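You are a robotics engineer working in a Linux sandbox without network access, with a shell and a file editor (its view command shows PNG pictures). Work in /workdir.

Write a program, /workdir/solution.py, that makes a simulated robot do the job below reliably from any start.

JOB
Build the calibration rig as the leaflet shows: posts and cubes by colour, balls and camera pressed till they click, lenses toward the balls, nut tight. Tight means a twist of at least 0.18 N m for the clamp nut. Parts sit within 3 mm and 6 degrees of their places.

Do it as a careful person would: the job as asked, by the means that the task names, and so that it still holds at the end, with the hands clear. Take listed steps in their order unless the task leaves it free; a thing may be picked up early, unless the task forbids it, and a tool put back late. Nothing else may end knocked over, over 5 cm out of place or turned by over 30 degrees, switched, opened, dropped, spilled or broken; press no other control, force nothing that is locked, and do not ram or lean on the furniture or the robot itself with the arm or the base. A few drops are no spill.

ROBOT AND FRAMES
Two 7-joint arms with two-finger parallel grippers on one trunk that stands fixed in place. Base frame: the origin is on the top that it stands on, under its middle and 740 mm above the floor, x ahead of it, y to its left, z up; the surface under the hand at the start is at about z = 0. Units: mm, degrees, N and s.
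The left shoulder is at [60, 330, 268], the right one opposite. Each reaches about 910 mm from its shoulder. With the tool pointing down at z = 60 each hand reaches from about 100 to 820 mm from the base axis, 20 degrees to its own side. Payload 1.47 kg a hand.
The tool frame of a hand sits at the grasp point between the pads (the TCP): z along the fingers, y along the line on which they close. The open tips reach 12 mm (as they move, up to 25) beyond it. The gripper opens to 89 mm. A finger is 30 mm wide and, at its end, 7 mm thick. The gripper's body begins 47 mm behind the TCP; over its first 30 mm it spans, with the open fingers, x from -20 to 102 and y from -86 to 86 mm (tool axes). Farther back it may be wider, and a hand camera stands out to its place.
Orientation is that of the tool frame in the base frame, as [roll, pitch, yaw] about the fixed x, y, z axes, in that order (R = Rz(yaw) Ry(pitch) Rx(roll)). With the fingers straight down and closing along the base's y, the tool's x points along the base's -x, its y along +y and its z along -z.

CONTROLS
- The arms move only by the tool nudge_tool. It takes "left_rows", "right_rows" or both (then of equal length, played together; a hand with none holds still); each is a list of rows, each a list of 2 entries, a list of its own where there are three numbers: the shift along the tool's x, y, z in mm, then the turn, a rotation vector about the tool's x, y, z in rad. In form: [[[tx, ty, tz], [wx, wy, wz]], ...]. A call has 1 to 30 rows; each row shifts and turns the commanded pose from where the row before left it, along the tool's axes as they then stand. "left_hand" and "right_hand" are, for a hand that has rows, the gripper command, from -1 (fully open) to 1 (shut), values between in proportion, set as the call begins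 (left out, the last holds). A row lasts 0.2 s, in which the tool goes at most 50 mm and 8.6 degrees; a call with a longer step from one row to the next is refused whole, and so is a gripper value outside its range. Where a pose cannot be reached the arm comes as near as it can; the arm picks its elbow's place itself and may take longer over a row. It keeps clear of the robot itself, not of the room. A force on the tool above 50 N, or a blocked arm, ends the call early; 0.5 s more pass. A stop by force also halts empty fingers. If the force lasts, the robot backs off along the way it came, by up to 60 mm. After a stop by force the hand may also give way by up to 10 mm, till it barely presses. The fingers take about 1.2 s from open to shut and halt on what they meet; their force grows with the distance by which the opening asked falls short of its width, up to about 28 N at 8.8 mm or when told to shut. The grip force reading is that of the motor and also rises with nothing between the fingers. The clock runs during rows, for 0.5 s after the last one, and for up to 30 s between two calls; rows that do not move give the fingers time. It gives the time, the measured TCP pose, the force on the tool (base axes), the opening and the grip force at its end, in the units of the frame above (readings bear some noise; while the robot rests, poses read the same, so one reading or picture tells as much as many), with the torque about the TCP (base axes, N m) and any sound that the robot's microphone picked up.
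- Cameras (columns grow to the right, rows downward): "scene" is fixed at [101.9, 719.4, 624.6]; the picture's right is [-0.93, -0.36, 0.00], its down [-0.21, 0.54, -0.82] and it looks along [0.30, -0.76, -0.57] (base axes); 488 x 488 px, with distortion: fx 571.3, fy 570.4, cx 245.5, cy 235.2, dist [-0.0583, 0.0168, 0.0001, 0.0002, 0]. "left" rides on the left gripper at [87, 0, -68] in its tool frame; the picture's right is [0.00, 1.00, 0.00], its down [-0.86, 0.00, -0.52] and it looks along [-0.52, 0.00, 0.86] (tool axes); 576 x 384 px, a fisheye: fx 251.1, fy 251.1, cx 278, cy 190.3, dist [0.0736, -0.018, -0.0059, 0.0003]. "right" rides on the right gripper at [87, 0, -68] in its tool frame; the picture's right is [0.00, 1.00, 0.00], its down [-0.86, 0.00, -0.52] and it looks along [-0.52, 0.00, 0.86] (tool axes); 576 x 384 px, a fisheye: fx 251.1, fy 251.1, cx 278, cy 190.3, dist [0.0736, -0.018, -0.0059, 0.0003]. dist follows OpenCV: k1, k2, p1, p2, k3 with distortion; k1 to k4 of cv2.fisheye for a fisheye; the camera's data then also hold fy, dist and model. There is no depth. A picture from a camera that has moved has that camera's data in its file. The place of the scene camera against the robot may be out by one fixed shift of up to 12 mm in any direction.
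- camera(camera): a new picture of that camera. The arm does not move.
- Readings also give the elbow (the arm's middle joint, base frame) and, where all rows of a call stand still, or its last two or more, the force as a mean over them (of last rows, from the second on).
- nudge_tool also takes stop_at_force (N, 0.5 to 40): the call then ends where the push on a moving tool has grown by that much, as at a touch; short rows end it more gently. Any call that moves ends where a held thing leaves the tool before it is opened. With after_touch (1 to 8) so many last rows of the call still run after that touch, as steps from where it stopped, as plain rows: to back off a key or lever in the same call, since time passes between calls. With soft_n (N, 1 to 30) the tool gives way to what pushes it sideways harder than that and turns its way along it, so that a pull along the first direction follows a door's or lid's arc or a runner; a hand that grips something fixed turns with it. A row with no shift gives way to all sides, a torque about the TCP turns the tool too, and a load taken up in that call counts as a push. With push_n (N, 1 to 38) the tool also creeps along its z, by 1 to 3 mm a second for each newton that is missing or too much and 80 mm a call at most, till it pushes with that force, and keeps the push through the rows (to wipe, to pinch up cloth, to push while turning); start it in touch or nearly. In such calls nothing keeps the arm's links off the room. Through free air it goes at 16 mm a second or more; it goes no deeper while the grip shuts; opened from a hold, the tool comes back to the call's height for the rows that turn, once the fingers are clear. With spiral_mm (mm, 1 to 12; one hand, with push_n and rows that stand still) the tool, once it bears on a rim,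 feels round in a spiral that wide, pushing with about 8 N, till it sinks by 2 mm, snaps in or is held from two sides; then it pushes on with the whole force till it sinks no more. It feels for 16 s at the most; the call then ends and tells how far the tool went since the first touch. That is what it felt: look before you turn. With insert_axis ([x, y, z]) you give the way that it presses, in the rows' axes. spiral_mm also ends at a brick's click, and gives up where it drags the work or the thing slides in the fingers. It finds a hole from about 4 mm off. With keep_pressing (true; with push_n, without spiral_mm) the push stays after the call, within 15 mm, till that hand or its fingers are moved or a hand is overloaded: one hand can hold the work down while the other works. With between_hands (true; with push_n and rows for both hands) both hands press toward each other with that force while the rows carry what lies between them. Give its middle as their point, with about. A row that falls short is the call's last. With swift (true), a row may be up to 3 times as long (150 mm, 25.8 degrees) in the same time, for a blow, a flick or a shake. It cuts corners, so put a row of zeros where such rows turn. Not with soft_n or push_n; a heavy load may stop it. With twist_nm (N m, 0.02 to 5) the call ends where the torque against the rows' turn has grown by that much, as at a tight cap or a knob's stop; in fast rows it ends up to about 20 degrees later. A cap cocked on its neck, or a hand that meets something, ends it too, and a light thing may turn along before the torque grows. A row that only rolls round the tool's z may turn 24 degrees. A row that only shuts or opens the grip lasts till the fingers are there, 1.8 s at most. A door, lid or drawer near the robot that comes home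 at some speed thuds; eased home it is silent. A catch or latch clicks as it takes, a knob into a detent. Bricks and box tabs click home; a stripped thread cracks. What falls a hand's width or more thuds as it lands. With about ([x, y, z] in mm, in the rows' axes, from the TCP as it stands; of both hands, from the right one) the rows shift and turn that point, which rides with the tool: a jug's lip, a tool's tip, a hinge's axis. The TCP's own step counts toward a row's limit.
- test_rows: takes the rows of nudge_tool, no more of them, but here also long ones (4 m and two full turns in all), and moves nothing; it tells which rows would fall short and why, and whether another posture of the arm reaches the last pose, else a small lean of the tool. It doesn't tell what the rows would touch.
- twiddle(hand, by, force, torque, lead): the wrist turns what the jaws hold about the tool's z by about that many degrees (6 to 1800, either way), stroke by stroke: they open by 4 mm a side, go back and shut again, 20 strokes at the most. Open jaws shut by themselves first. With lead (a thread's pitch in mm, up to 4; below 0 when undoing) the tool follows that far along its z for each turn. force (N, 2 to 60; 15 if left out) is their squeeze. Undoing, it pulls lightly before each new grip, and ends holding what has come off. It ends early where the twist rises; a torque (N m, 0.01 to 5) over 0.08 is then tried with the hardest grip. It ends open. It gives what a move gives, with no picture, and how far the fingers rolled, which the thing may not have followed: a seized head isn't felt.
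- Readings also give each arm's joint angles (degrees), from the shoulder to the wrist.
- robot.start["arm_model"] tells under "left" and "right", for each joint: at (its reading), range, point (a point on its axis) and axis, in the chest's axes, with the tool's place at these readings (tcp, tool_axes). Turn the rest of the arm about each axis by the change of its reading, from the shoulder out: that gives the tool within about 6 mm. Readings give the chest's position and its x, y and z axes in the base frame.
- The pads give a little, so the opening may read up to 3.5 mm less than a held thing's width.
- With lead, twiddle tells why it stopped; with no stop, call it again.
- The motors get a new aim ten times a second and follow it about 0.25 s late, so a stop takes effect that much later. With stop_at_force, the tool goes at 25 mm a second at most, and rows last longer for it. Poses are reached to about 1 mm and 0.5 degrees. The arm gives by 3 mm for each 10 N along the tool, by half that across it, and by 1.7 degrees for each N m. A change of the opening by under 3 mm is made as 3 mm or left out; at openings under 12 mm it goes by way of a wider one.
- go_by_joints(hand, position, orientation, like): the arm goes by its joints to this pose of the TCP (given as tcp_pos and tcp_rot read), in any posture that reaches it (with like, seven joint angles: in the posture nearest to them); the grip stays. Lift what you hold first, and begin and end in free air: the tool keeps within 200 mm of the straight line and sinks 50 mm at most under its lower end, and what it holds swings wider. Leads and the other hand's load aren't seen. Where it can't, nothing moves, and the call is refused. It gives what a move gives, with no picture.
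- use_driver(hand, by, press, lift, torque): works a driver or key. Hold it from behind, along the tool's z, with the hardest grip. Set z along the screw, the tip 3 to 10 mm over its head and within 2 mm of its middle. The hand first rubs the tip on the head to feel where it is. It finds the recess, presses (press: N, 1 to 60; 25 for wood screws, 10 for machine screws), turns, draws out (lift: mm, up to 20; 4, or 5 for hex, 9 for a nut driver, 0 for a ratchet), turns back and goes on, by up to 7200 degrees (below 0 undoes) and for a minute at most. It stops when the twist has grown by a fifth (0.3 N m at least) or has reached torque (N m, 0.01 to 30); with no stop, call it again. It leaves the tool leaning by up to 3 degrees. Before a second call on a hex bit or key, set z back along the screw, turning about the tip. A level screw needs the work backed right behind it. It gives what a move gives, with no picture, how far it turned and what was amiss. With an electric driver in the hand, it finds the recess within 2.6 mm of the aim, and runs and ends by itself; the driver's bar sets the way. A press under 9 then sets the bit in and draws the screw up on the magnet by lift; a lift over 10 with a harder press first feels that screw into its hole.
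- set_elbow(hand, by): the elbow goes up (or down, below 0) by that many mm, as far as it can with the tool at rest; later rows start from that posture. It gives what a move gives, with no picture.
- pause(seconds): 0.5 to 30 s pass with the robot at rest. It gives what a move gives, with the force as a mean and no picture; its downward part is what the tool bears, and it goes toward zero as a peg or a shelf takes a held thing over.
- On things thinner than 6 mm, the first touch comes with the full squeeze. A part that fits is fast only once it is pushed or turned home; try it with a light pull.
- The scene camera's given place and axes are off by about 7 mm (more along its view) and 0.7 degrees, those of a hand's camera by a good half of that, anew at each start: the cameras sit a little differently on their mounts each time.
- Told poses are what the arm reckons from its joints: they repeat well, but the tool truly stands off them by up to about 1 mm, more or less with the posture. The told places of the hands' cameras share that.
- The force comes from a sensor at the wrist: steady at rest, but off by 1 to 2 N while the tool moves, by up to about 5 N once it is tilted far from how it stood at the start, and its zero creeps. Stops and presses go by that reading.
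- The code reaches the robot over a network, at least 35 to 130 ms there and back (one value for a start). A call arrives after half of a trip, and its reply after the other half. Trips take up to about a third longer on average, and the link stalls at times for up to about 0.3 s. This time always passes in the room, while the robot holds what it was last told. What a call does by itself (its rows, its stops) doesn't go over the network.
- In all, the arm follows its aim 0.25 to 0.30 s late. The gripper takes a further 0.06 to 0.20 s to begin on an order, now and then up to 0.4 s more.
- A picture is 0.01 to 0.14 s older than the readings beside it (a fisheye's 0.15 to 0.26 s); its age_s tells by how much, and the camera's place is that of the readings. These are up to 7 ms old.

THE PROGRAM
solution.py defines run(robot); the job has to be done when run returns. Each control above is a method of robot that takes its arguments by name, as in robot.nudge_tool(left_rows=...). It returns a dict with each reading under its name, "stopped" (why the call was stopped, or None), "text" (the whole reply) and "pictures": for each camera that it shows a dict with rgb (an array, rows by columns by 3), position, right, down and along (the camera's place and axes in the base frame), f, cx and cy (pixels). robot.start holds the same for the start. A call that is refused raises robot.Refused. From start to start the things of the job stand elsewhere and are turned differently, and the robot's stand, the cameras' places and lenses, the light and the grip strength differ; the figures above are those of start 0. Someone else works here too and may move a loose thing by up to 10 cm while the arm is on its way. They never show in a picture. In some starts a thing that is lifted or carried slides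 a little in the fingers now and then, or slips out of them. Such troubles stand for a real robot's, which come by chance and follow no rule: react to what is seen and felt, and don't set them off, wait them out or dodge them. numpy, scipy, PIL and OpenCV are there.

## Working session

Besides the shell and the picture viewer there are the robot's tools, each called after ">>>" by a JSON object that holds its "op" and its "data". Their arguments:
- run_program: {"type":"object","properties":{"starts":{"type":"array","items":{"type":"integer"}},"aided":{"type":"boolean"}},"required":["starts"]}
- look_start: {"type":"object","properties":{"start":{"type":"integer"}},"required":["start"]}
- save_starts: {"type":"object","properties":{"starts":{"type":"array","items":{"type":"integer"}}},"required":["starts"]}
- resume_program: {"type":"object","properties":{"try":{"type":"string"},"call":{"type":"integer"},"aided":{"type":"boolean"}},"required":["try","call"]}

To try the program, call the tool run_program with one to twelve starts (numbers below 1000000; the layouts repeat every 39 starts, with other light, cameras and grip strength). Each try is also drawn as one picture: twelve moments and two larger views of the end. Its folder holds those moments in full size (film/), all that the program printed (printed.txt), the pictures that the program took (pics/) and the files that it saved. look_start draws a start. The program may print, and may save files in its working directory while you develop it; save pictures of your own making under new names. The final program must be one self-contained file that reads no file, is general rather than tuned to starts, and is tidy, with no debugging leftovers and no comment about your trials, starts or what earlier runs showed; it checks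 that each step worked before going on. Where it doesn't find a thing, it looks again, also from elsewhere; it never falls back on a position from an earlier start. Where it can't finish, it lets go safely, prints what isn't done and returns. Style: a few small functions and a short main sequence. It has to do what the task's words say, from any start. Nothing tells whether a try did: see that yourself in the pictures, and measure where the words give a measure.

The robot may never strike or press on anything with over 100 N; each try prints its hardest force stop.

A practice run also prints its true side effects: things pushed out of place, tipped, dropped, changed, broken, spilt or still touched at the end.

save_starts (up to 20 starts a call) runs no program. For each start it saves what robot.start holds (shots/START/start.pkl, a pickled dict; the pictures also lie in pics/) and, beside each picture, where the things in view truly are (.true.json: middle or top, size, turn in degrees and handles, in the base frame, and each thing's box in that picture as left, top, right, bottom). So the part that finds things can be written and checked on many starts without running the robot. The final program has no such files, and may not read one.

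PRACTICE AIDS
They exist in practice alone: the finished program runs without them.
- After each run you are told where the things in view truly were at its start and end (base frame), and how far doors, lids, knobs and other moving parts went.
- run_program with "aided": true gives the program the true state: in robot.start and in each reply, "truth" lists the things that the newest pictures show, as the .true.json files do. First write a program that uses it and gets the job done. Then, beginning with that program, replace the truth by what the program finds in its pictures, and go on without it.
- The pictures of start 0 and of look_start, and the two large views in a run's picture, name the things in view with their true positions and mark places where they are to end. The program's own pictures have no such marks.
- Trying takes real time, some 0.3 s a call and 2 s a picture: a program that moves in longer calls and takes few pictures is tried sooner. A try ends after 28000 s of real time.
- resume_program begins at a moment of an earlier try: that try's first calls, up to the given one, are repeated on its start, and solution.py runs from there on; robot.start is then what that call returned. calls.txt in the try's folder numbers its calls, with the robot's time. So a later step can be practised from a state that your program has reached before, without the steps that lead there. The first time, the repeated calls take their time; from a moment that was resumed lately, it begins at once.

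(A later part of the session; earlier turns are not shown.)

```bash
cd /workdir && cat src/c_plan.py src/d_robot.py
```

```text
# ---------------------------------------------------------------- parts and grips

DOWN = pose(pitch=180)
FLIPS = [pose(), pose(yaw=180)] + [pose(**{axis: turn}) for axis in ("pitch", "roll") for turn in (90, 180, 270)]
PLAY, LEAST_PLAY = 16, 7
# Where on the pads a part may sit: off their middle, back from their tips, and what that costs.
PAD_SPOTS = [(0, 20, 0), (0, 13, 0.2), (0, 9, 0.5), (0, 6, 1), (0, 4, 3),
             (8, 7, 1), (-8, 7, 1), (9, 6, 2), (-9, 6, 2), (11.5, 3.5, 4), (-11.5, 3.5, 4)]


@dataclass(eq=False)
class Kind:
    """A sort of part: its seats on the base, how deep it goes in, and how it lies and is held."""
    name: str
    shape: Shape
    seats: list
    depth: float
    symmetry: int
    holds: list
    jaws: tuple = ((0, 0),)
    rests: tuple = ((0, 0),)
    falls: tuple = ((90, 0), (180, 0))
    tilts: range = range(15, 181, 15)
    finish: str = ""

    @cached_property
    def turns(self):
        return np.array([pose(yaw=360 * k / self.symmetry) for k in range(self.symmetry)])

    @cached_property
    def leans(self):
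        """The ways to rest against something."""
        return tuple(product(self.tilts, range(0, 360 // self.symmetry, 45)))

    def fallen(self, rests):
        """Whether the part may be the wrong way round if it lies in one of these ways."""
        return self is not BALL and not set(rests) <= set(self.rests)

    def twins(self, frame, slides):
        """The frames that put the part's main body in the same place, or so far along its axis."""
        body = self.shape.solids[0].corners
        flips = pose(*body.mean(0)) @ FLIPS @ pose(*-body.mean(0))
        flips = frame @ flips[norm(np.ptp(carry(flips, body), axis=1) - np.ptp(body, axis=0)) < 1]
        return np.vstack([flips[angle(flips[:, :3, 2], UP) < self.tilts[-1] + 10] @ pose(z=slide) for slide in slides])

    def stances(self, rests, step=None):
        """The part at rest on z = 0 with its middle over the origin, by tilt and spin about its axis, at all yaws."""
        step = step or min(20, 600 / self.shape.radius)
        frames = np.array([pose(yaw=yaw, pitch=tilt) @ pose(yaw=spin) for tilt, spin in rests
                           for yaw in np.arange(0, 360 if tilt % 180 else 360 / self.symmetry, step)])
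        frames[:, :2, 3] = -self.shape.centre(frames)[:, :2]
        frames[:, 2, 3] = -carry(frames, self.shape.corners)[..., 2].min(1)
        return frames

    @cached_property
    def grips(self):
        """Tool poses in the part's frame, with the width held and a cost for each."""
        grips = []
        for hold, (yaw, roll) in product(self.holds, self.jaws):
            jaw, extra = pose(*hold, yaw=yaw, roll=roll), 2 * (hold != self.holds[0])
            span = carry(np.linalg.inv(jaw), self.shape.corners)[:, 1]
            width = np.ptp(span).round(1)
            grips += [(jaw @ pose(pitch=pitch) @ pose(-aside, span.max() - width / 2, back - tip_reach(width)),
                       width, cost + extra) for pitch in range(0, 360, 10) for aside, back, cost in PAD_SPOTS]
        return [np.array(column) for column in zip(*grips)]


ROUND = 24
SLENDER = dict(falls=((90, 0),), tilts=range(15, 136, 15))
MAST = Kind("mast", mast_shape(), [pose(MAST_X, 0, PLATE_TOP)], 22, 4, [(0, 0, z) for z in (92, 55, 18)], **SLENDER)
CUBES = [Kind(f"{colour} cube", cube_shape(colour), [pose(*xy, PLATE_TOP)], 14, 4, [(0, 0, 21), (0, 0, 13)])
         for colour, xy in PEGS.items()]
POSTS = [Kind(f"{colour} post", post_shape(colour), [pose(*xy, PLATE_TOP) for xy in SOCKETS[colour]], 14, ROUND,
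              [(0, 0, z) for z in (length - 12, length / 2, 8)], **SLENDER) for colour, length in POST_LENGTH.items()]
BALL = Kind("ball", ball_shape(), [pose(*xy, PLATE_TOP + POST_LENGTH[c]) for c in SOCKETS for xy in SOCKETS[c]], 6, ROUND,
            [(0, 0, 20)], jaws=[(0, roll) for roll in (0, 40, -40, 75, -75)], rests=((77, 0), (0, 0), (100, 0)),
            falls=((130, 0),), tilts=range(90, 181, 15), finish="click")
BRACKET = Kind("bracket", bracket_shape(), [pose(MAST_X, 0, 114)], 16, 1, [(8, 0, 11), (45, 0, 12)], jaws=((0, 0), (180, 0)),
               falls=((174.5, 180), (70, 0), (70, 180)))
NUT = Kind("nut", nut_shape(), [pose(MAST_X, 0, 128)], 10, 8, [(0, 0, 12), (0, 0, 6)], jaws=((22.5, 0), (0, 90)),
           falls=((90, 22.5), (180, 0)), finish="twist")
CAMERA = Kind("camera", camera_shape(), [pose(MAST_X + 40, 0, 128)], 4, 1, [(0, 0, 20), (0, 0, 12)],
              jaws=((0, 0), (180, 0), (90, 0), (270, 0), (0, 90), (0, -90)),
              falls=((90, 0), (90, 90), (90, 180), (90, 270), (180, 0)), finish="click")
STEPS = [[MAST], CUBES, POSTS, [BALL], [BRACKET], [NUT], [CAMERA]]
ORDER = sum(STEPS, [])
BASE, LEAFLET = base_shape(), leaflet_shape()
STAND = [box(22, 22, (-3, 0), "grey"), box(15, 15, (0, 18), "grey")]
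MAST_IN_STAND = replace(MAST, shape=Shape(MAST.shape.solids + STAND))
TRAY = Shape([box(68, 42, (0, 7), "grey"),
              *[rod(8.2, (6.9, 7.1)).at(pose(x, y)) for x in (-52, 0, 52) for y in (-28, 28)]])


# ---------------------------------------------------------------- room to move

SHOULDER = dict(left=np.array([60.0, 330, 268]), right=np.array([60.0, -330, 268]))
OTHER = dict(left="right", right="left")
TRUNK = [rod(48, (0, 115)).at(pose(-15)), box((-130, 62), 27, (0, 115)), box((-150, 10), 22, (0, 600))]
ARM_FEET = [rod(77, (0, 200), sides=32).at(pose(x, y)) for x, y, _ in SHOULDER.values()]
RACK = [box(68, 42, (0, 17)), box(81, 8, (0, 6))]
EASEL = [box((x, x + 4), 212, (0, 12 + 1.73 * x)) for x in range(0, 160, 4)]
WALL = box((-45, 400), 1500, (0, 900))
BEHIND_EASEL = pose(205)
BARE, SNUG, CLEAR, ROOMY, AMPLE, CRUISING = range(6)


class Heights:
    """The tops of all things on a grid, grown sideways and upward by a ladder of margins.

    It also holds where the hands wait, and the tool poses that have failed.
    """
    CORNER, CELL, SIZE = np.array([-400, -950]), 2, (700, 950)
    MARGINS = [(0, 0), (2, 1), (6, 2), (18, 12), (50, 50)]

    def __init__(self, things, parked, failed):
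        tops = self.draw(things + TRUNK + ARM_FEET)
        ladder = [spread(tops, side // self.CELL) + up for side, up in self.MARGINS]
        cruising = np.maximum(spread(self.draw(things), 26 // self.CELL) + 22, ladder[CLEAR] + 1).clip(60)
        self.tops, self.parked, self.failed = np.stack([*ladder, cruising]), parked, list(failed)

    def draw(self, solids):
        tops = np.zeros(self.SIZE, np.float32)
        for solid in sorted(solids, key=lambda solid: solid.corners[:, 2].max()):
            outline = ((solid.corners[:, :2] - self.CORNER) / self.CELL)[:, ::-1].round().astype(np.int32)
            cv2.fillConvexPoly(tops, cv2.convexHull(outline), solid.corners[:, 2].max())
        return tops

    def gap(self, points, margin):
        """How far the points lie above the tops."""
        cells = np.clip((points[..., :2] - self.CORNER) / self.CELL + 0.5, 0, np.subtract(self.SIZE, 1)).astype(int)
        return points[..., 2] - self.tops[margin, cells[..., 0], cells[..., 1]]


def shell(solids, spacing):
    """Points all over the solids' surfaces."""
    points = []
    for solid in solids:
        ends = zip(solid.corners.min(0), solid.corners.max(0))
        grid = np.array(list(product(*[np.linspace(low, high, int((high - low) / spacing) + 2) for low, high in ends])))
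        outside = (grid @ solid.planes[:, :3].T + solid.planes[:, 3]).max(1)
        points += [solid.corners, grid[(outside < 0.1) & (outside > -0.6 * spacing)]]
    return np.unique(np.vstack(points).round(2), axis=0)


@lru_cache
def hand_points(width, play):
    """Points on a hand that closes by so much to this width."""
    return np.vstack([shell(fingers(width) + fingers(min(width + play, 89)), 12), shell(HAND, 19)])


def headroom(tools, width, play, heights, margin):
    """How far the hand stays above all things, its tips with this margin and the rest with the next."""
    points = hand_points(width, play)
    return heights.gap(carry(tools, points), margin + (points[:, 2] < -20)).min(-1)


def arm_shape(hand, places, pointing):
    """Wrist point, forearm direction and the side the hand is offset to, with the elbow up."""
    side = across((places - SHOULDER[hand]) * (1, 1, 0), pointing)
    for _ in range(5):
        wrist = places - 247 * pointing - 76 * side
        line = wrist - SHOULDER[hand]
        dip = np.arccos(np.clip((norm(line) ** 2 + 351.2 ** 2 - 297.7 ** 2) / (702.4 * norm(line)), -1, 1)) + 0.22
        forearm = unit(line) * np.cos(dip)[:, None] - across(UP, unit(line)) * np.sin(dip)[:, None]
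        side = across(forearm, pointing)
    return wrist, forearm, side


def arm_cost(hand, tools, heights):
    """How awkward the tool poses are for this arm; infinite where it can't or mustn't go."""
    places, pointing = tools[:, :3, 3], tools[:, :3, 2]
    wrist, forearm, side = arm_shape(hand, places, pointing)
    line = wrist - SHOULDER[hand]
    bend, roll = angle(forearm, pointing), angle(side, tools[:, :3, 0])
    twist = angle(np.cross(forearm, pointing), np.cross(UP, line))
    limb = np.stack([places, places - 120 * pointing, wrist + 76 * side, wrist, wrist - 100 * forearm, wrist - 200 * forearm])
    other_arm = np.linspace(SHOULDER[OTHER[hand]], heights.parked[OTHER[hand]], 3)[:, None, None]
    apart = norm((limb - other_arm)[..., :2]).min((0, 1))
    lens = norm(((tools @ LENS[:, 3])[:, :3] - SHOULDER[OTHER[hand]])[:, :2])
    strain = np.stack([ramp(norm(line[:, :2]), 230, 150), ramp(norm(line), 520, 615), ramp(bend, 30, 12), ramp(bend, 120, 150),
                       ramp(twist, 60, 100), ramp(roll, 60, 160), ramp(apart, 280, 200), ramp(lens, 200, 155),
                       ramp(heights.gap(limb[2:], AMPLE).min(0), 30, 0)])
    return np.where(strain.max(0) < 1, (strain ** 2).sum(0), np.inf)


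def tool_cost(tools, widths, heights, hands):
    """For each hand, what it costs to put the tool at these poses; infinite where it would touch."""
    tilt, slant = angle(tools[:, :3, 2], -UP), abs(90 - angle(tools[:, :3, 1], UP))
    cost = np.full((len(hands), len(tools)), np.inf)
    for width in np.unique(widths):
        tips = carry(tools, fingers(width)[0].corners * (1, 0, 1))
        fair = np.flatnonzero((widths == width) & (tilt < 62) & (slant < 35) & (tips[..., 2].min(1) > 1))
        cost[:, fair] = [arm_cost(hand, tools[fair], heights) for hand in hands]
        fair = fair[np.isfinite(cost[:, fair]).any(0)]
        for play, margin, price in ((PLAY, CLEAR, 0.6), (PLAY, SNUG, 50), (LEAST_PLAY, SNUG, 5), (LEAST_PLAY, BARE, np.inf)):
            batches = np.array_split(tools[fair], len(fair) // 100 + 1)
            gaps = np.concatenate([headroom(batch, width, play, heights, margin) for batch in batches])
            cost[:, fair] += np.where(gaps < -300, np.inf, np.where(gaps < 0, price, 0))
            fair = fair[gaps < 0]
    for tool in heights.failed:
        off = norm((tools - tool)[:, :3, 3])
        cost += 15 * (off < 35) * ramp(abs(tools[:, :3, 1] @ tool[:3, 1]), 0.7, 1) + 15 * ramp(off, 10, 0)
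    return cost + (tilt / 40) ** 2 + tilt / 60 + slant ** 0.5 * ramp(slant, 0, 12)


def grip_cost(kind, frames, heights, hands, grips):
    """The cost of holding the part at these frames, by frame, hand, turn of the part and grip."""
    costs = np.full((len(frames), len(hands), kind.symmetry, len(grips[0])), np.inf)
    for frame, cost in zip(frames, costs):
        tools = (frame @ kind.turns)[:, None] @ grips[0]
        level = (tools[..., 2, 2] < -0.4) & (abs(tools[..., 2, 1]) < (0.17 if kind.symmetry == ROUND else 0.6))
        cost[:, level] = tool_cost(tools[level], np.broadcast_to(grips[1], level.shape)[level], heights, hands)
    return costs + grips[2] / 2


def rest_frames(kind, frame, heights):
    """Ways to lay the part down at a few bare places between the arms, and ways to hold it there just as it is."""
    spots = np.array(list(product(range(160, 520, 15), range(-330, 331, 15), [0])), float)
    ring, centre = rod(kind.shape.radius + 5, (13,)).corners, kind.shape.centre(frame)
    room = sum((heights.gap(spots[:, None] + ring * (k, k, 1), ROOMY) > 0).all(1) / 2 ** k for k in (0, 0.5, 1, 1.5, 2, 3))
    chosen = []
    for spot in spots[np.argsort(norm(spots - centre) - 300 * room)]:
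        bare = (heights.gap(spot + np.vstack([ring, ring * (0.4, 0.4, 1)]), ROOMY) > 0).all()
        if bare and all(norm(spot - other) > 130 for other in chosen):
            chosen.append(spot)
    stable = kind.stances(kind.rests[:2] if kind is BALL else kind.rests + kind.falls, 45)
    lowered = pose(*-centre[:2], 12 - lowest(kind.shape, frame)) @ frame
    return [np.reshape([pose(*spot) @ stance for spot in chosen[:3] for stance in stances], (-1, 4, 4))
            for stances in (stable, [pose(yaw=yaw) @ lowered for yaw in range(0, 360, 90)])]


@dataclass
class Plan:
    """Take the part with this grip at source and carry it to target: its seat, or a place to grip it anew."""
    hand: str
    grip: np.ndarray
    width: float
    source: np.ndarray
    target: np.ndarray
    seated: bool
    cost: float


def coaxial(grips):
    return (angle(grips[..., :3, 2], -UP) < 4) & (norm(grips[..., :2, 3]) < 2.5)


def plan_move(kind, frame, seat, heights, hands):
    """The cheapest way to the seat; where no grip serves both ends, the first leg of one by way of the bench."""
    frames, grips = np.array([frame, seat]), kind.grips
    costs = grip_cost(kind, frames, heights, hands, grips)
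    if kind.finish == "twist":
        costs[1][..., ~coaxial(grips[0])] = np.inf
    legs = np.zeros(1)
    if not (costs.min(2).sum(0) < 7).any():
        stable, loose = rest_frames(kind, frame, heights)
        frames = np.concatenate([frames, stable, loose])
        costs = np.concatenate([costs, grip_cost(kind, frames[2:], heights, hands, grips)])
        legs = np.array([0] + [100.0] * (len(frames) - 2))
        for _ in range(4):
            onward = (costs[1:].min(2) + legs[:, None, None]).min(0)
            legs[1:][:len(stable)] = (costs[2:][:len(stable)].min(2) + onward).min((1, 2)) + 2
    total = costs[0].min(1) + costs[1:].min(2) + legs[:, None, None] + 0.3 * np.arange(len(hands))[:, None]
    end, hand, grip = np.unravel_index(total.argmin(), total.shape)
    source, target = [frames[k] @ kind.turns[costs[k, hand, :, grip].argmin()] for k in (0, end + 1)]
    return Plan(hands[hand], grips[0][grip], grips[1][grip], source, target, end == 0, total.min())


def ranked(tools, cost):
    return tools[np.argsort(cost)[:np.isfinite(cost).sum()]]


def placings(kind, plan, frames, heights):
    """Tool poses that put the held part at one of these frames, the best first."""
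    cost = grip_cost(kind, frames, heights, [plan.hand], [plan.grip[None], plan.width, 0])
    return ranked((frames[:, None] @ kind.turns @ plan.grip).reshape(-1, 4, 4), cost.ravel())


def viewpoints(target, distance, heights, hand, outline, taken):
    """Tool poses that show the target aslant, from other sides than the views already taken; the best first."""
    aim = pose(pitch=-25)[:3, 2]
    yaws, pitches, stretches = np.array(list(product(range(0, 360, 15), (0, -16, 20), (1, 1.25, 1.6, 2.1)))).T
    tools = np.array([pose(*target, yaw=yaw, pitch=pitch) @ DOWN @ pose(*-(LENS[:3, 3] + distance * stretch * aim))
                      for yaw, pitch, stretch in zip(yaws, pitches, stretches)])
    sights = (tools @ LENS)[:, :3, 3] - target
    hidden = (heights.gap(target + sights[:, None] * np.linspace(0.25, 1, 40)[:, None], CLEAR) < 0).any(1)
    cramped = heights.gap(carry(tools, outline), CRUISING).min(1) < 0
    alike = sum(ramp(angle(sights, view.eye() - target), 70, 0) for view in taken)
    cost = arm_cost(hand, tools, heights) + abs(angle(sights, UP) - 41) / 20
    cost += 3 * stretches + 4 * hidden + 5 * alike + np.where(cramped, np.inf, 0)
    return ranked(tools, cost)


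def to_polar(hand, tool):
    """Bearing, distance and height from the shoulder, the tool's lean as seen from there, and the wrist's roll."""
    x, y, _ = tool[:3, 3] - SHOULDER[hand]
    bearing, side = np.arctan2(y, x), arm_shape(hand, tool[None, :3, 3], tool[None, :3, 2])[2][0]
    lean = Rotation.from_rotvec(-bearing * UP).apply(tool[:3, 2])
    return np.array([bearing, np.hypot(x, y), tool[2, 3], *lean, np.arctan2(-side @ tool[:3, 1], side @ tool[:3, 0])])


def from_polar(hand, rows):
    bearing, distance, height, roll = rows[:, [0, 1, 2, 6]].T
    places = np.stack([distance * np.cos(bearing), distance * np.sin(bearing), height], 1) + SHOULDER[hand] * (1, 1, 0)
    pointing = unit(Rotation.from_rotvec(bearing[:, None] * UP).apply(rows[:, 3:6]))
    side = arm_shape(hand, places, pointing)[2]
    front = side * np.cos(roll)[:, None] + np.cross(pointing, side) * np.sin(roll)[:, None]
    tools = np.tile(np.eye(4), (len(rows), 1, 1))
    tools[:, :3] = np.stack([front, np.cross(pointing, front), pointing, places], -1)
    return tools


def detours(first, last):
    """Ways between two polar poses, the straightest first; others swing in or out and turn the hand sooner or later."""
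    random, thirds = np.random.default_rng(0), np.array([[1 / 3], [2 / 3]])
    sweep = min(abs(last - first)[0], 3) / 2
    for freedom in np.linspace(0, 1, 40) ** 0.5:
        stops = first + (last - first) * np.clip(thirds + freedom * random.uniform(-1.2, 1.2, 5)[[0, 1, 2, 3, 3, 3, 4]], 0, 1)
        chord = np.maximum(stops[:, 1] * np.cos(sweep) / np.cos(sweep / 3), np.minimum(stops[:, 1], 280))
        stops[:, 1] = chord + freedom * (random.choice([first[1], last[1], 220, 300, 370, 440]) - chord)
        corners = [first, *stops, last]
        yield np.vstack([np.linspace(a, b, int(max(abs(b - a) * (10, 0.025, 0.025, 8, 8, 8, 6))) + 1, endpoint=False)
                         for a, b in zip(corners, corners[1:])] + [last])


def route(hand, start, goal, heights, points):
    """Tool poses that go up, round the shoulder and over all things till above the goal; or None."""
    best, least = None, np.inf
    for rows in detours(to_polar(hand, start), to_polar(hand, goal)):
        tools = from_polar(hand, rows)
        lift = -heights.gap(carry(tools, points), CRUISING)
        tools[:, 2, 3] += maximum_filter1d((lift * (lift < 380 - tools[:, 2:3, 3])).max(1).clip(0), 3)
        touching, near = [heights.gap(carry(tools, points), margin).min(1) < 0 for margin in (CLEAR, ROOMY)]
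        faults = near.sum() + np.isinf(arm_cost(hand, tools[1:-1], heights)).sum()
        if not touching.any() and faults < least:
            best, least = tools, faults
        if least == 0:
            break
    return best


# ---------------------------------------------------------------- the arms

STILL = [[0, 0, 0], [0, 0, 0]]


class Setback(Exception):
    """A step didn't work out."""


class Lost(Exception):
    """A part has gone astray near this place."""

    def __init__(self, reason, place):
        super().__init__(reason)
        self.place = place


class Arms:
    """The robot's controls for whichever hand is at work; the other waits at its side."""

    def __init__(self, robot):
        self.robot, self.state, self.hand = robot, robot.start, "right"
        self.load, self.least_width, self.clicked = None, 0, False
        self.cameras = {hand: Camera(robot.start["pictures"][hand]) for hand in SHOULDER}

    def read(self, name):
        return self.state[f"{self.hand}_{name}"]

    def tool(self):
        return pose(*self.read("tcp_pos"), *self.read("tcp_rot")[::-1])

    def above(self, tool):
        return self.read("tcp_pos")[2] - tool[2, 3]

    def call(self, control, **arguments):
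        try:
            self.state = getattr(self.robot, control)(**arguments)
        except self.robot.Refused as refusal:
            raise Setback(f"refused: {refusal}")
        self.clicked |= any(word in self.state["text"].partition("heard")[2] for word in ("snap", "click"))
        if self.load is not None and (self.read("width") < self.least_width or "left the tool" in str(self.state["stopped"])):
            self.let_go(2 * self.least_width + PLAY)
            raise Lost("it slipped out of the fingers", self.tool()[:3, 3])
        return self.state["stopped"]

    def nudge(self, rows, **options):
        return self.call("nudge_tool", **{f"{self.hand}_rows": rows}, **options)

    def move(self, *tools, step=45, **options):
        """Goes straight through these poses; returns why it stopped early, if it did."""
        rows = []
        for start, end in zip((self.tool(), *tools), tools):
            change = np.linalg.inv(start) @ end
            turn = Rotation.from_matrix(change[:3, :3]).as_rotvec()
            count = int(max(norm(change[:3, 3]) / step, norm(turn) / 0.145)) + 1
            rows += [[Rotation.from_rotvec(-turn * k / count).apply(change[:3, 3] / count).tolist(), (turn / count).tolist()]
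                     for k in range(count)]
        for first in range(0, len(rows), 30):
            if self.nudge(rows[first:first + 30], **options):
                return self.state["stopped"]

    def settle(self, tool):
        """Goes to a pose close by and makes sure of being there."""
        for _ in range(3):
            if norm(self.tool()[:3, 3] - tool[:3, 3]) > 0.3 or angle(self.tool()[:3, :3], tool[:3, :3]).max() > 0.5:
                self.move(tool, step=15)
        if norm(self.tool()[:3, 3] - tool[:3, 3]) > 2:
            raise Setback("the hand fell short of its pose")

    def outline(self):
        """Points on the hand and on what it holds, in the tool's frame."""
        points = hand_points(min(round(self.read("width")), 89), 0)
        return points if self.load is None else np.vstack([points, self.load])

    def way_to(self, goal, heights):
        return route(self.hand, self.tool(), goal, heights, self.outline())

    def raise_elbow(self):
        """Takes out the twist that the upper arm gathers, which would let the elbow sink."""
        _, lean, twist, elbow, forearm, bend, _ = self.read("joint angles")
        tool, side = self.tool(), -np.sign(SHOULDER[self.hand][1])
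        x, y, _ = arm_shape(self.hand, tool[None, :3, 3], tool[None, :3, 2])[0][0] - SHOULDER[self.hand]
        bearing, roll = (side * np.degrees([np.arctan2(y, x), to_polar(self.hand, tool)[6]])).tolist()
        if abs(twist) > 25:
            with suppress(Setback):
                self.call("go_by_joints", hand=self.hand, position=self.read("tcp_pos"), orientation=self.read("tcp_rot"),
                          like=[bearing, lean * (abs(twist) < 60), 0, elbow, forearm * (abs(twist) < 60), bend, roll])

    def step_aside(self, heights):
        """Moves off from the nearer shoulder, where there is room, so that a halted hand can rise."""
        away = unit(min(((self.tool()[:3, 3] - shoulder) * (1, 1, 0) for shoulder in SHOULDER.values()), key=norm))
        steps = [pose(*carry(pose(yaw=yaw), [far * away])[0]) @ self.tool() for far in (20, 10) for yaw in (0, 40, -40, 75, -75)]
        free = [tool for tool in steps if heights.gap(carry(tool, self.outline()), SNUG).min() > 0]
        self.move(*free[:1], stop_at_force=5)

    def travel(self, goal, heights):
        way = self.way_to(goal, heights)
        if way is None:
            raise Setback("the arm has no free way")
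        for leg in np.array_split([*way, goal], len(way) // 8 + 1):
            stopped = self.move(*leg, step=45 if self.load is None else 25)
            if not stopped and norm((self.tool() - goal)[:2, 3]) > 12:
                self.raise_elbow()
            if stopped or norm((self.tool() - leg[-1])[:3, 3]) > 12:
                self.step_aside(heights)
                raise Setback(f"the arm didn't get there: {stopped or 'out of reach'}")

    def set_opening(self, opening):
        self.nudge([STILL], **{f"{self.hand}_hand": float(max(1 - opening / 44.5, -1))})

    def let_go(self, opening):
        self.load = None
        self.set_opening(opening)
        self.move(pose(z=45) @ self.tool(), step=15)

    def view(self, shaded=False):
        self.call("pause", seconds=0.5)
        picture = self.robot.camera(camera=self.hand)["pictures"][self.hand]
        return View(picture, self.cameras[self.hand], self.read("width"), shaded)

    def reach_one(self, tools, heights):
        """Travels to the first of these poses that the arm gets to, and returns it."""
        missed = []
        for tool in tools:
            fresh = all(angle(tool[:3, 0], other[:3, 0]) + norm((tool - other)[:3, 3]) / 3 > 40 for other in missed)
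            if fresh and len(missed) < 3 and self.way_to(tool, heights) is not None:
                with suppress(Setback):
                    self.travel(tool, heights)
                    return tool
                missed.append(tool)
        raise Setback("the arm has no free way")

    def around(self, places, height, roll):
        """Upright poses at these bearings and distances from the shoulder; angles count toward the hand's own side."""
        side = np.radians(np.sign(SHOULDER[self.hand][1]))
        return from_polar(self.hand, np.array([(side * bearing, far, height, 0, 0, -1, side * roll) for bearing, far in places]))
```

```bash
cd /workdir && cat src/e_bench.py
```

```text
# ---------------------------------------------------------------- knowing the bench

LIKELY, SURE, CERTAIN = 0.12, 0.25, 0.33
STANDING = np.array([1, 1, 0.5, 0, 0, 1])
LEANING = np.array([1, 1, 1, 0.8, 0.8, 1])
FINE = (1, 1, 1, 3, 3, 3)
DRAWINGS = [box(210, (10, 300), (-1, 0)).at(SHEET)]


class Bench:
    """Where things are: the frames of the loose parts by kind, and the seats that are filled."""

    def __init__(self):
        self.base = self.leaflet = self.wall = None
        self.fixtures = [box((100, 800), 800, (0, 130))]
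        self.loose = {kind: [] for kind in ORDER}
        self.built, self.upset, self.parked = [], set(), dict(SHOULDER)
        self.failed, self.misses = [], 0

    def mark_built(self, kind, index):
        self.built.append((kind, index))
        self.failed, self.misses = [], 0

    @contextmanager
    def trying(self, tool):
        """Notes the tool pose as one to avoid if there is a setback."""
        try:
            yield
        except Setback:
            self.failed.append(tool)
            raise

    def missing(self, kind):
        return [index for index in range(len(kind.seats)) if (kind, index) not in self.built]

    def frames(self, kind):
        return self.loose[kind] + [self.base @ kind.seats[index] for other, index in self.built if other is kind]

    def solids(self):
        parts = [(kind.shape.solids, frame) for kind in ORDER for frame in self.frames(kind)]
        parts += [(BASE.solids, self.base), (EASEL, self.leaflet), ([WALL], self.wall)]
        return self.fixtures + [solid.at(frame) for solids, frame in parts for solid in solids]

    def heights(self):
        return Heights(self.solids(), self.parked, self.failed)

    def without_next(self, kind):
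        """The heights round the next loose part of this kind."""
        frame = self.loose[kind].pop(0)
        heights = self.heights()
        self.loose[kind].insert(0, frame)
        return heights

    def spots(self, centre, radius):
        """Places within reach where a further part could lie, on the bench or on something else."""
        spots = spots_near(centre, radius, 5)
        spots = spots[(spots[:, 0] > -80) & (norm(abs(spots) - SHOULDER["left"]) < 750)]
        floor = -self.heights().gap(spots, BARE)
        raised = (floor > 0) & (floor < 140) & (carry(np.linalg.inv(self.leaflet), spots)[:, 0] * (floor > 20) <= 0)
        return np.vstack([spots[floor < 20], (spots + floor[:, None] * UP)[raised]])


def spots_near(centre, radius, step):
    offsets = np.array(list(product(*[np.arange(-radius, radius + 1, step)] * 2, [0])))
    return offsets[norm(offsets) <= radius] + np.multiply(centre, (1.0, 1, 0))


def stood_at(spots, stances, most=np.inf):
    """Each stance at each spot, or a random choice of so many."""
    count = len(spots) * len(stances)
    spot, stance = np.divmod(np.random.default_rng(0).choice(count, min(count, most), replace=False), len(stances))
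    frames = stances[stance]
    frames[:, :3, 3] += spots[spot]
    return frames


def match(shape, frame, views, slack=1.0):
    return score(shape, frame[None], views, slack)[0]


def find_large(shape, views, centre, radius, step=20, freedom=ON_TABLE):
    """The pose of the base, the leaflet or the tray, or None."""
    frames = stood_at(spots_near(centre, radius, step), np.array([pose(yaw=yaw) for yaw in range(0, 360, 8)]))
    if shape is LEAFLET:
        facing = angle(frames[:, :3] @ SHEET[:, 2], views[0].eye() - frames[:, :3, 3]) < 75
        frames = frames[facing & (angle(frames[:, :3, 0], frames[:, :3, 3]) < 60)]
    frame = search(shape, frames, views, step / 2, freedom, count=32)[0]
    return fit(shape, frame, views, 2 * freedom) if match(shape, frame, views, 2) > 0.2 else None


def find_wall(nearest, views):
    """The pose of the wall, at or behind the nearest that it can have, by the shadow along its foot."""
    walls = np.array([nearest @ pose(yaw=yaw) @ pose(3.7 * abs(yaw) + gap) for yaw in range(-20, 21) for gap in range(-35, 135, 5)])
    foot, shadow, count = np.linspace((0, -600, 0), (0, 600, 0), 60), 0, 40
    for view in views:
        light = np.log(view.rgb().mean(2) + 0.1)
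        before, at, above = [view.cells(view.project(carry(walls, foot + shift))) for shift in ((-30, 0, 0), 0, 20 * UP)]
        shown = view.open[before] * view.open[above]
        shadow += dot(ramp(np.minimum(light[before], light[above]) - light[at], 0, 0.1), shown)
        count += shown.sum(1)
    return walls[np.argmax(shadow / count)] if max(shadow / count) > 0.35 else nearest


def promising(shape, spots, views):
    """The spots at which most views show some edge and the shape's main colour."""
    votes, shown = np.zeros((2, len(spots)))
    for view in views:
        colour = spread(view.features[BINS + COLOURS.index(shape.solids[0].colour)], 8)
        cue = (colour > 43) & (cv2.blur(view.features[:BINS].max(0), (25, 25)) > 2)
        cells = view.cells(view.project(spots + 15 * UP))
        weight = view.open[cells] / norm(spots - view.eye()) ** 4
        votes += weight * cue[cells]
        shown += weight
    return spots[votes > 0.55 * shown]


def best_frame(kind, rests, spots, views, freedom, effort):
    """The frame near these spots, all close together, that matches the part best."""
    best = search(kind.shape, stood_at(spots, kind.stances(rests), effort), views, 3, freedom)[0]
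    if kind.fallen(rests):
        best = search(kind.shape, kind.twins(best, np.linspace(-0.3, 0.3, 13) * kind.shape.radius), views, 2, freedom, 8)[0]
    return best


def find_parts(kind, rests, spots, views, count, freedom, centre):
    """The frames near these spots that match the part, the best and nearest to the centre first."""
    shape, spots, found = kind.shape, promising(kind.shape, spots, views), []
    frames = stood_at(spots, kind.stances(rests), 120000)
    peaks = shape.centre(frames[np.argsort(-score(shape, frames, views, 3))])
    while len(found) < count and len(peaks):
        found.append(best_frame(kind, rests, spots[norm((spots - peaks[0])[:, :2]) < 14], views, freedom, 4000))
        peaks = peaks[(norm(peaks - peaks[0]) > 18) & (norm(peaks - shape.centre(found[-1])) > 18)]
    found = [frame for frame in found if match(shape, frame, views, 2) > LIKELY]
    found.sort(key=lambda frame: (norm(frame[:3, 3] - centre) / 1500) ** 2 - match(shape, frame, views))
    return [frame for k, frame in enumerate(found) if all(norm(shape.centre(frame - other)) > 20 for other in found[:k])]


def floors_near(centre, radius, heights):
    """The levels on which a part of this size may rest; off the base's plate also the bench and the holders' holes."""
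    tops = -heights.gap(spots_near(centre, radius, 4), BARE).round()
    bare = [PLATE_TOP] if tops.min() == PLATE_TOP else [0, 3]
    return np.union1d(bare, tops[(tops > centre[2] - radius - 5) & (tops < centre[2] + 5)])


def measure(kind, centre, views, heights=None):
    """The pose of the part that lies at about this place, or None; with the heights round it, it may have fallen there.

    The less likely ways to lie, and those that rest on nothing, have to match better.
    """
    shape, radius, floors = kind.shape, 8, np.array([0, 3])
    ways = [([rest], STANDING, 0) for rest in kind.rests] + [(kind.rests, LEANING, 0.04)]
    if heights:
        radius, floors = 10 + shape.radius / 3, floors_near(centre, shape.radius, heights)
        ways += [(kind.rests + kind.falls, STANDING, 0.02), (kind.leans, LEANING, 0.06)]
    spots = np.vstack([spots_near(centre, radius, 4) + z * UP for z in floors])
    best, merit = None, -np.inf
    for rests, freedom, doubt in ways:
        frame = fit(shape, best_frame(kind, rests, spots, views, freedom, 30000), views, FINE)
        frame = right_way_round(kind, frame, views) if kind.fallen(rests) else frame
        agreement, afloat = match(shape, frame, views), 0.1 * ramp(abs(floors - lowest(shape, frame)).min(), 1, 5)
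        if agreement > max(merit + doubt + afloat, SURE):
            best, merit = levelled(kind, frame), agreement - doubt - afloat
    return best


def right_way_round(kind, frame, views):
    """Of the flips that look alike, the one whose mark shows best; in doubt the most upright."""
    flips = kind.twins(frame, [0])
    marks = [sum(mark_score(kind.shape, flip, view) for view in views) for flip in flips]
    merit = marks + 100 * score(kind.shape, flips, views, 1) + 20 * flips[:, 2, 2] ** 3
    return fit(kind.shape, flips[merit.argmax()], views, FINE)


def levelled(kind, frame):
    """The frame without the slight tilts that measuring leaves, and not sunk into the bench; a round part gets a level y axis."""
    if kind.symmetry == ROUND:
        frame = frame @ pose(yaw=np.degrees(np.arctan2(frame[2, 1], frame[2, 0])))
    steep = 2 if kind is BALL else np.argmax(abs(frame[2, :3]))
    axis = frame[:3, steep] * np.sign(frame[2, steep])
    if angle(axis, UP) < (40 if kind is BALL else 180 / kind.shape.radius):
        frame = kind.shape.moved(frame, np.r_[0, 0, 0, unit(np.cross(axis, UP)) * angle(axis, UP)])
    return pose(z=max(-lowest(kind.shape, frame), 0)) @ frame


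def change_to(arms, bench, hand):
    """Sets this hand to work; the other goes as far out to its side as it can."""
    if hand != arms.hand:
        places = product((80, 100, 120, 60, 40, 20, 0, -20, -40), (430, 340, 260))
        tools = arms.around(sorted(places, key=lambda place: -place[1] * np.sin(np.radians(place[0] + 5))), 290, 0)
        bench.parked[arms.hand] = arms.reach_one(tools, bench.heights())[:3, 3]
        arms.hand = hand


def picture(arms, bench):
    """A view in which the leaflet's drawings and what the hand holds are left out."""
    view = arms.view()
    view.cover(DRAWINGS, bench.leaflet)
    if arms.load is not None:
        view.cover([Solid(arms.load)], arms.tool())
    return view


def look_at(arms, bench, target, distance, count=1, views=()):
    """These views and so many more of the target."""
    heights, views = bench.heights(), list(views)
    for _ in range(count):
        arms.reach_one(viewpoints(target, distance, heights, arms.hand, arms.outline(), views), heights)
        views.append(picture(arms, bench))
    return views


def get_bearings(arms, bench):
    """Finds the leaflet and the base in the first pictures, turning the wrists for more if need be.

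    Returns the view that showed the leaflet.
    """
    views = {hand: View(arms.robot.start["pictures"][hand], arms.cameras[hand], 89) for hand in SHOULDER}
    for hand in [*SHOULDER] * 5:
        if hand not in views:
            arms.hand = hand
            place = to_polar(hand, arms.tool())
            turns = np.linspace(0, 1.2 if place[6] < 1.6 else -4.4, 5)
            arms.move(*from_polar(hand, place + turns[:, None] * np.eye(7)[6]))
        view = views.pop(hand, None) or arms.view()
        if bench.leaflet is None:
            bench.leaflet, sight = find_large(LEAFLET, [view], (550, 0, 0), 400, freedom=STANDING), view
        if bench.base is None:
            bench.base = find_large(BASE, [view], (350, 0, 0), 350, freedom=STANDING)
        if bench.base is not None and bench.leaflet is not None:
            return sight
    raise Setback("the base or the leaflet is nowhere to be seen")


def calibrate(bench, views):
    """Finds how a hand's camera really sits, from its views of the base."""
    clear = [view for view in views[3:] if view.shows(carry(bench.base, BASE.corners)).mean() > 0.8]
    for slack, used in ((10, views[:3]), (2, views[:3] + clear)):
        frames = [search(BASE, bench.base[None], [view], slack, np.array([1, 1, 1, 0.05, 0.05, 0.2]))[0] for view in used]
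        frames = [fit(BASE, frame, [view], (5, 5, 5, 1, 1, 1), reach=4) for frame, view in zip(frames, used)]
        views[0].camera.mount, bench.base = fit_mount(BASE, frames, used)


def scan(arms, bench, attempt=0):
    """Views all round the hand's shoulder; they differ from attempt to attempt."""
    heights, views = bench.heights(), []
    bearings = sorted(range(-80, 90, 38), reverse=bool(abs(arms.tool()[1, 3]) > 400))
    for tool in arms.around(product(bearings, [(300, 430, 360)[attempt % 3]]), 270, -90 * (-1) ** attempt):
        with suppress(Setback):
            arms.travel(tool, heights)
            views.append(picture(arms, bench))
    return views


def find_holders(bench, views):
    """The solids of the mast's stand, of the rack under the posts and of the tray beside it."""
    holders = [(STAND, frame) for frame in bench.loose[MAST]]
    posts = np.array([frame[:3, 3] for kind in POSTS for frame in bench.loose[kind]])
    if len(posts):
        posts = posts[norm(posts - np.median(posts, 0)) <= max(120, norm(posts - np.median(posts, 0)).min())]
        (x, y), sides, yaw = cv2.minAreaRect(posts[:, :2].astype(np.float32))
        holders += [(RACK, pose(x, y, yaw=yaw + 90 * (sides[0] < sides[1]))),
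                    (TRAY.solids[:1] + RACK[1:], find_large(TRAY, views, (x, y, 0), 170, 10))]
    return [solid.at(frame) for solids, frame in holders if frame is not None for solid in solids]


def take_stock(bench, views):
    """Finds the parts as they stand at first, and their holders."""
    bench.fixtures = [box(135, 80, (0, 30)).at(bench.base)]
    centre = bench.base[:3, 3]
    for kind in ORDER:
        found = find_parts(MAST_IN_STAND if kind is MAST else kind, kind.rests, bench.spots(centre, 750), views,
                           2 * len(kind.seats) + 10, STANDING, centre)
        bench.loose[kind] = found[:len(kind.seats)]
    bench.fixtures = find_holders(bench, views)


def first_survey(arms, bench):
    """Calibrates both hand cameras and looks over the whole bench."""
    first_view, views = get_bearings(arms, bench), []
    bench.wall = bench.leaflet @ BEHIND_EASEL
    for _ in SHOULDER:
        change_to(arms, bench, OTHER[arms.hand])
        own = []
        for x in (-60, 70, 0):
            own = look_at(arms, bench, carry(bench.base, [(x, 0, PLATE_TOP)])[0], 250, views=own)
        own += scan(arms, bench)
        calibrate(bench, own)
        views += own
    bench.leaflet = search(LEAFLET, pose(z=-bench.leaflet[2, 3])[None] @ bench.leaflet, [first_view], 12)[0]
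    bench.wall = find_wall(bench.leaflet @ BEHIND_EASEL, views)
    take_stock(bench, views)


def nearer_hand(place):
    """The hand that looks at this place more easily."""
    return min(SHOULDER, key=lambda hand: norm(place - SHOULDER[hand]))


def leads(arms, bench, kind, place, attempt):
    """Where a further part of this kind may lie: round this place, or without one anywhere on the bench."""
    if place is None:
        views = scan(arms, bench, attempt)
        change_to(arms, bench, OTHER[arms.hand])
        views += scan(arms, bench, attempt)
        place, radius = bench.base[:3, 3], 750
    else:
        change_to(arms, bench, nearer_hand(place))
        views, radius = look_at(arms, bench, place * (1, 1, 0), 260, 3), 230
    for view, frame in product(views, bench.frames(kind)):
        view.cover(kind.shape.solids, frame)
    rests = 5 * (kind.rests + kind.falls) + kind.leans
    return find_parts(kind, rests, bench.spots(place, radius), views, 10 + radius // 30, LEANING, place)[:3]


def look_for(arms, bench, kind, place, attempt):
    """Looks for a part that has gone astray, first near the place, and checks each lead from close by."""
    known = bench.loose[kind]
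    bench.upset.add(kind)
    for area in [place] * (place is not None) + [None]:
        for lead in leads(arms, bench, kind, area, attempt):
            bench.loose[kind] = [lead] + known
            with suppress(Lost, Setback):
                change_to(arms, bench, nearer_hand(lead[:3, 3]))
                views = inspect(arms, bench, kind)
                if match(kind.shape, bench.loose[kind][0], views) > (CERTAIN if attempt < 5 else SURE):
                    return
            bench.loose[kind] = known


def inspect(arms, bench, kind):
    """Measures the next loose part from two sides, or from four if it may have fallen over."""
    centre, upset = kind.shape.centre(bench.loose[kind][0]), kind in bench.upset
    views = look_at(arms, bench, centre, 160, 4 if upset else 2)
    frame = measure(kind, centre, views, upset and bench.without_next(kind))
    if frame is None or any(norm(kind.shape.centre(frame - other)) < 10 for other in bench.frames(kind)[1:]):
        del bench.loose[kind][0]
        raise Lost("it isn't where it was seen", centre)
    bench.loose[kind][0] = frame
    return views


def locate_base(arms, bench, views):
    """Updates the base's pose, looking again from elsewhere if these views don't show it where it was."""
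    frame = bench.base
    for distance in (260, 350, 450, None):
        if frame is not None:
            frame = fit(BASE, frame, views, 0.4 * ON_TABLE)
            if match(BASE, frame, views) > SURE:
                bench.base = frame
                return
        if distance:
            views = look_at(arms, bench, BASE.centre(bench.base), distance, views=views)[-1:]
            still = match(BASE, bench.base, views, 2) > CERTAIN
            frame = bench.base if still else find_large(BASE, views, bench.base[:3, 3], distance / 2)
```

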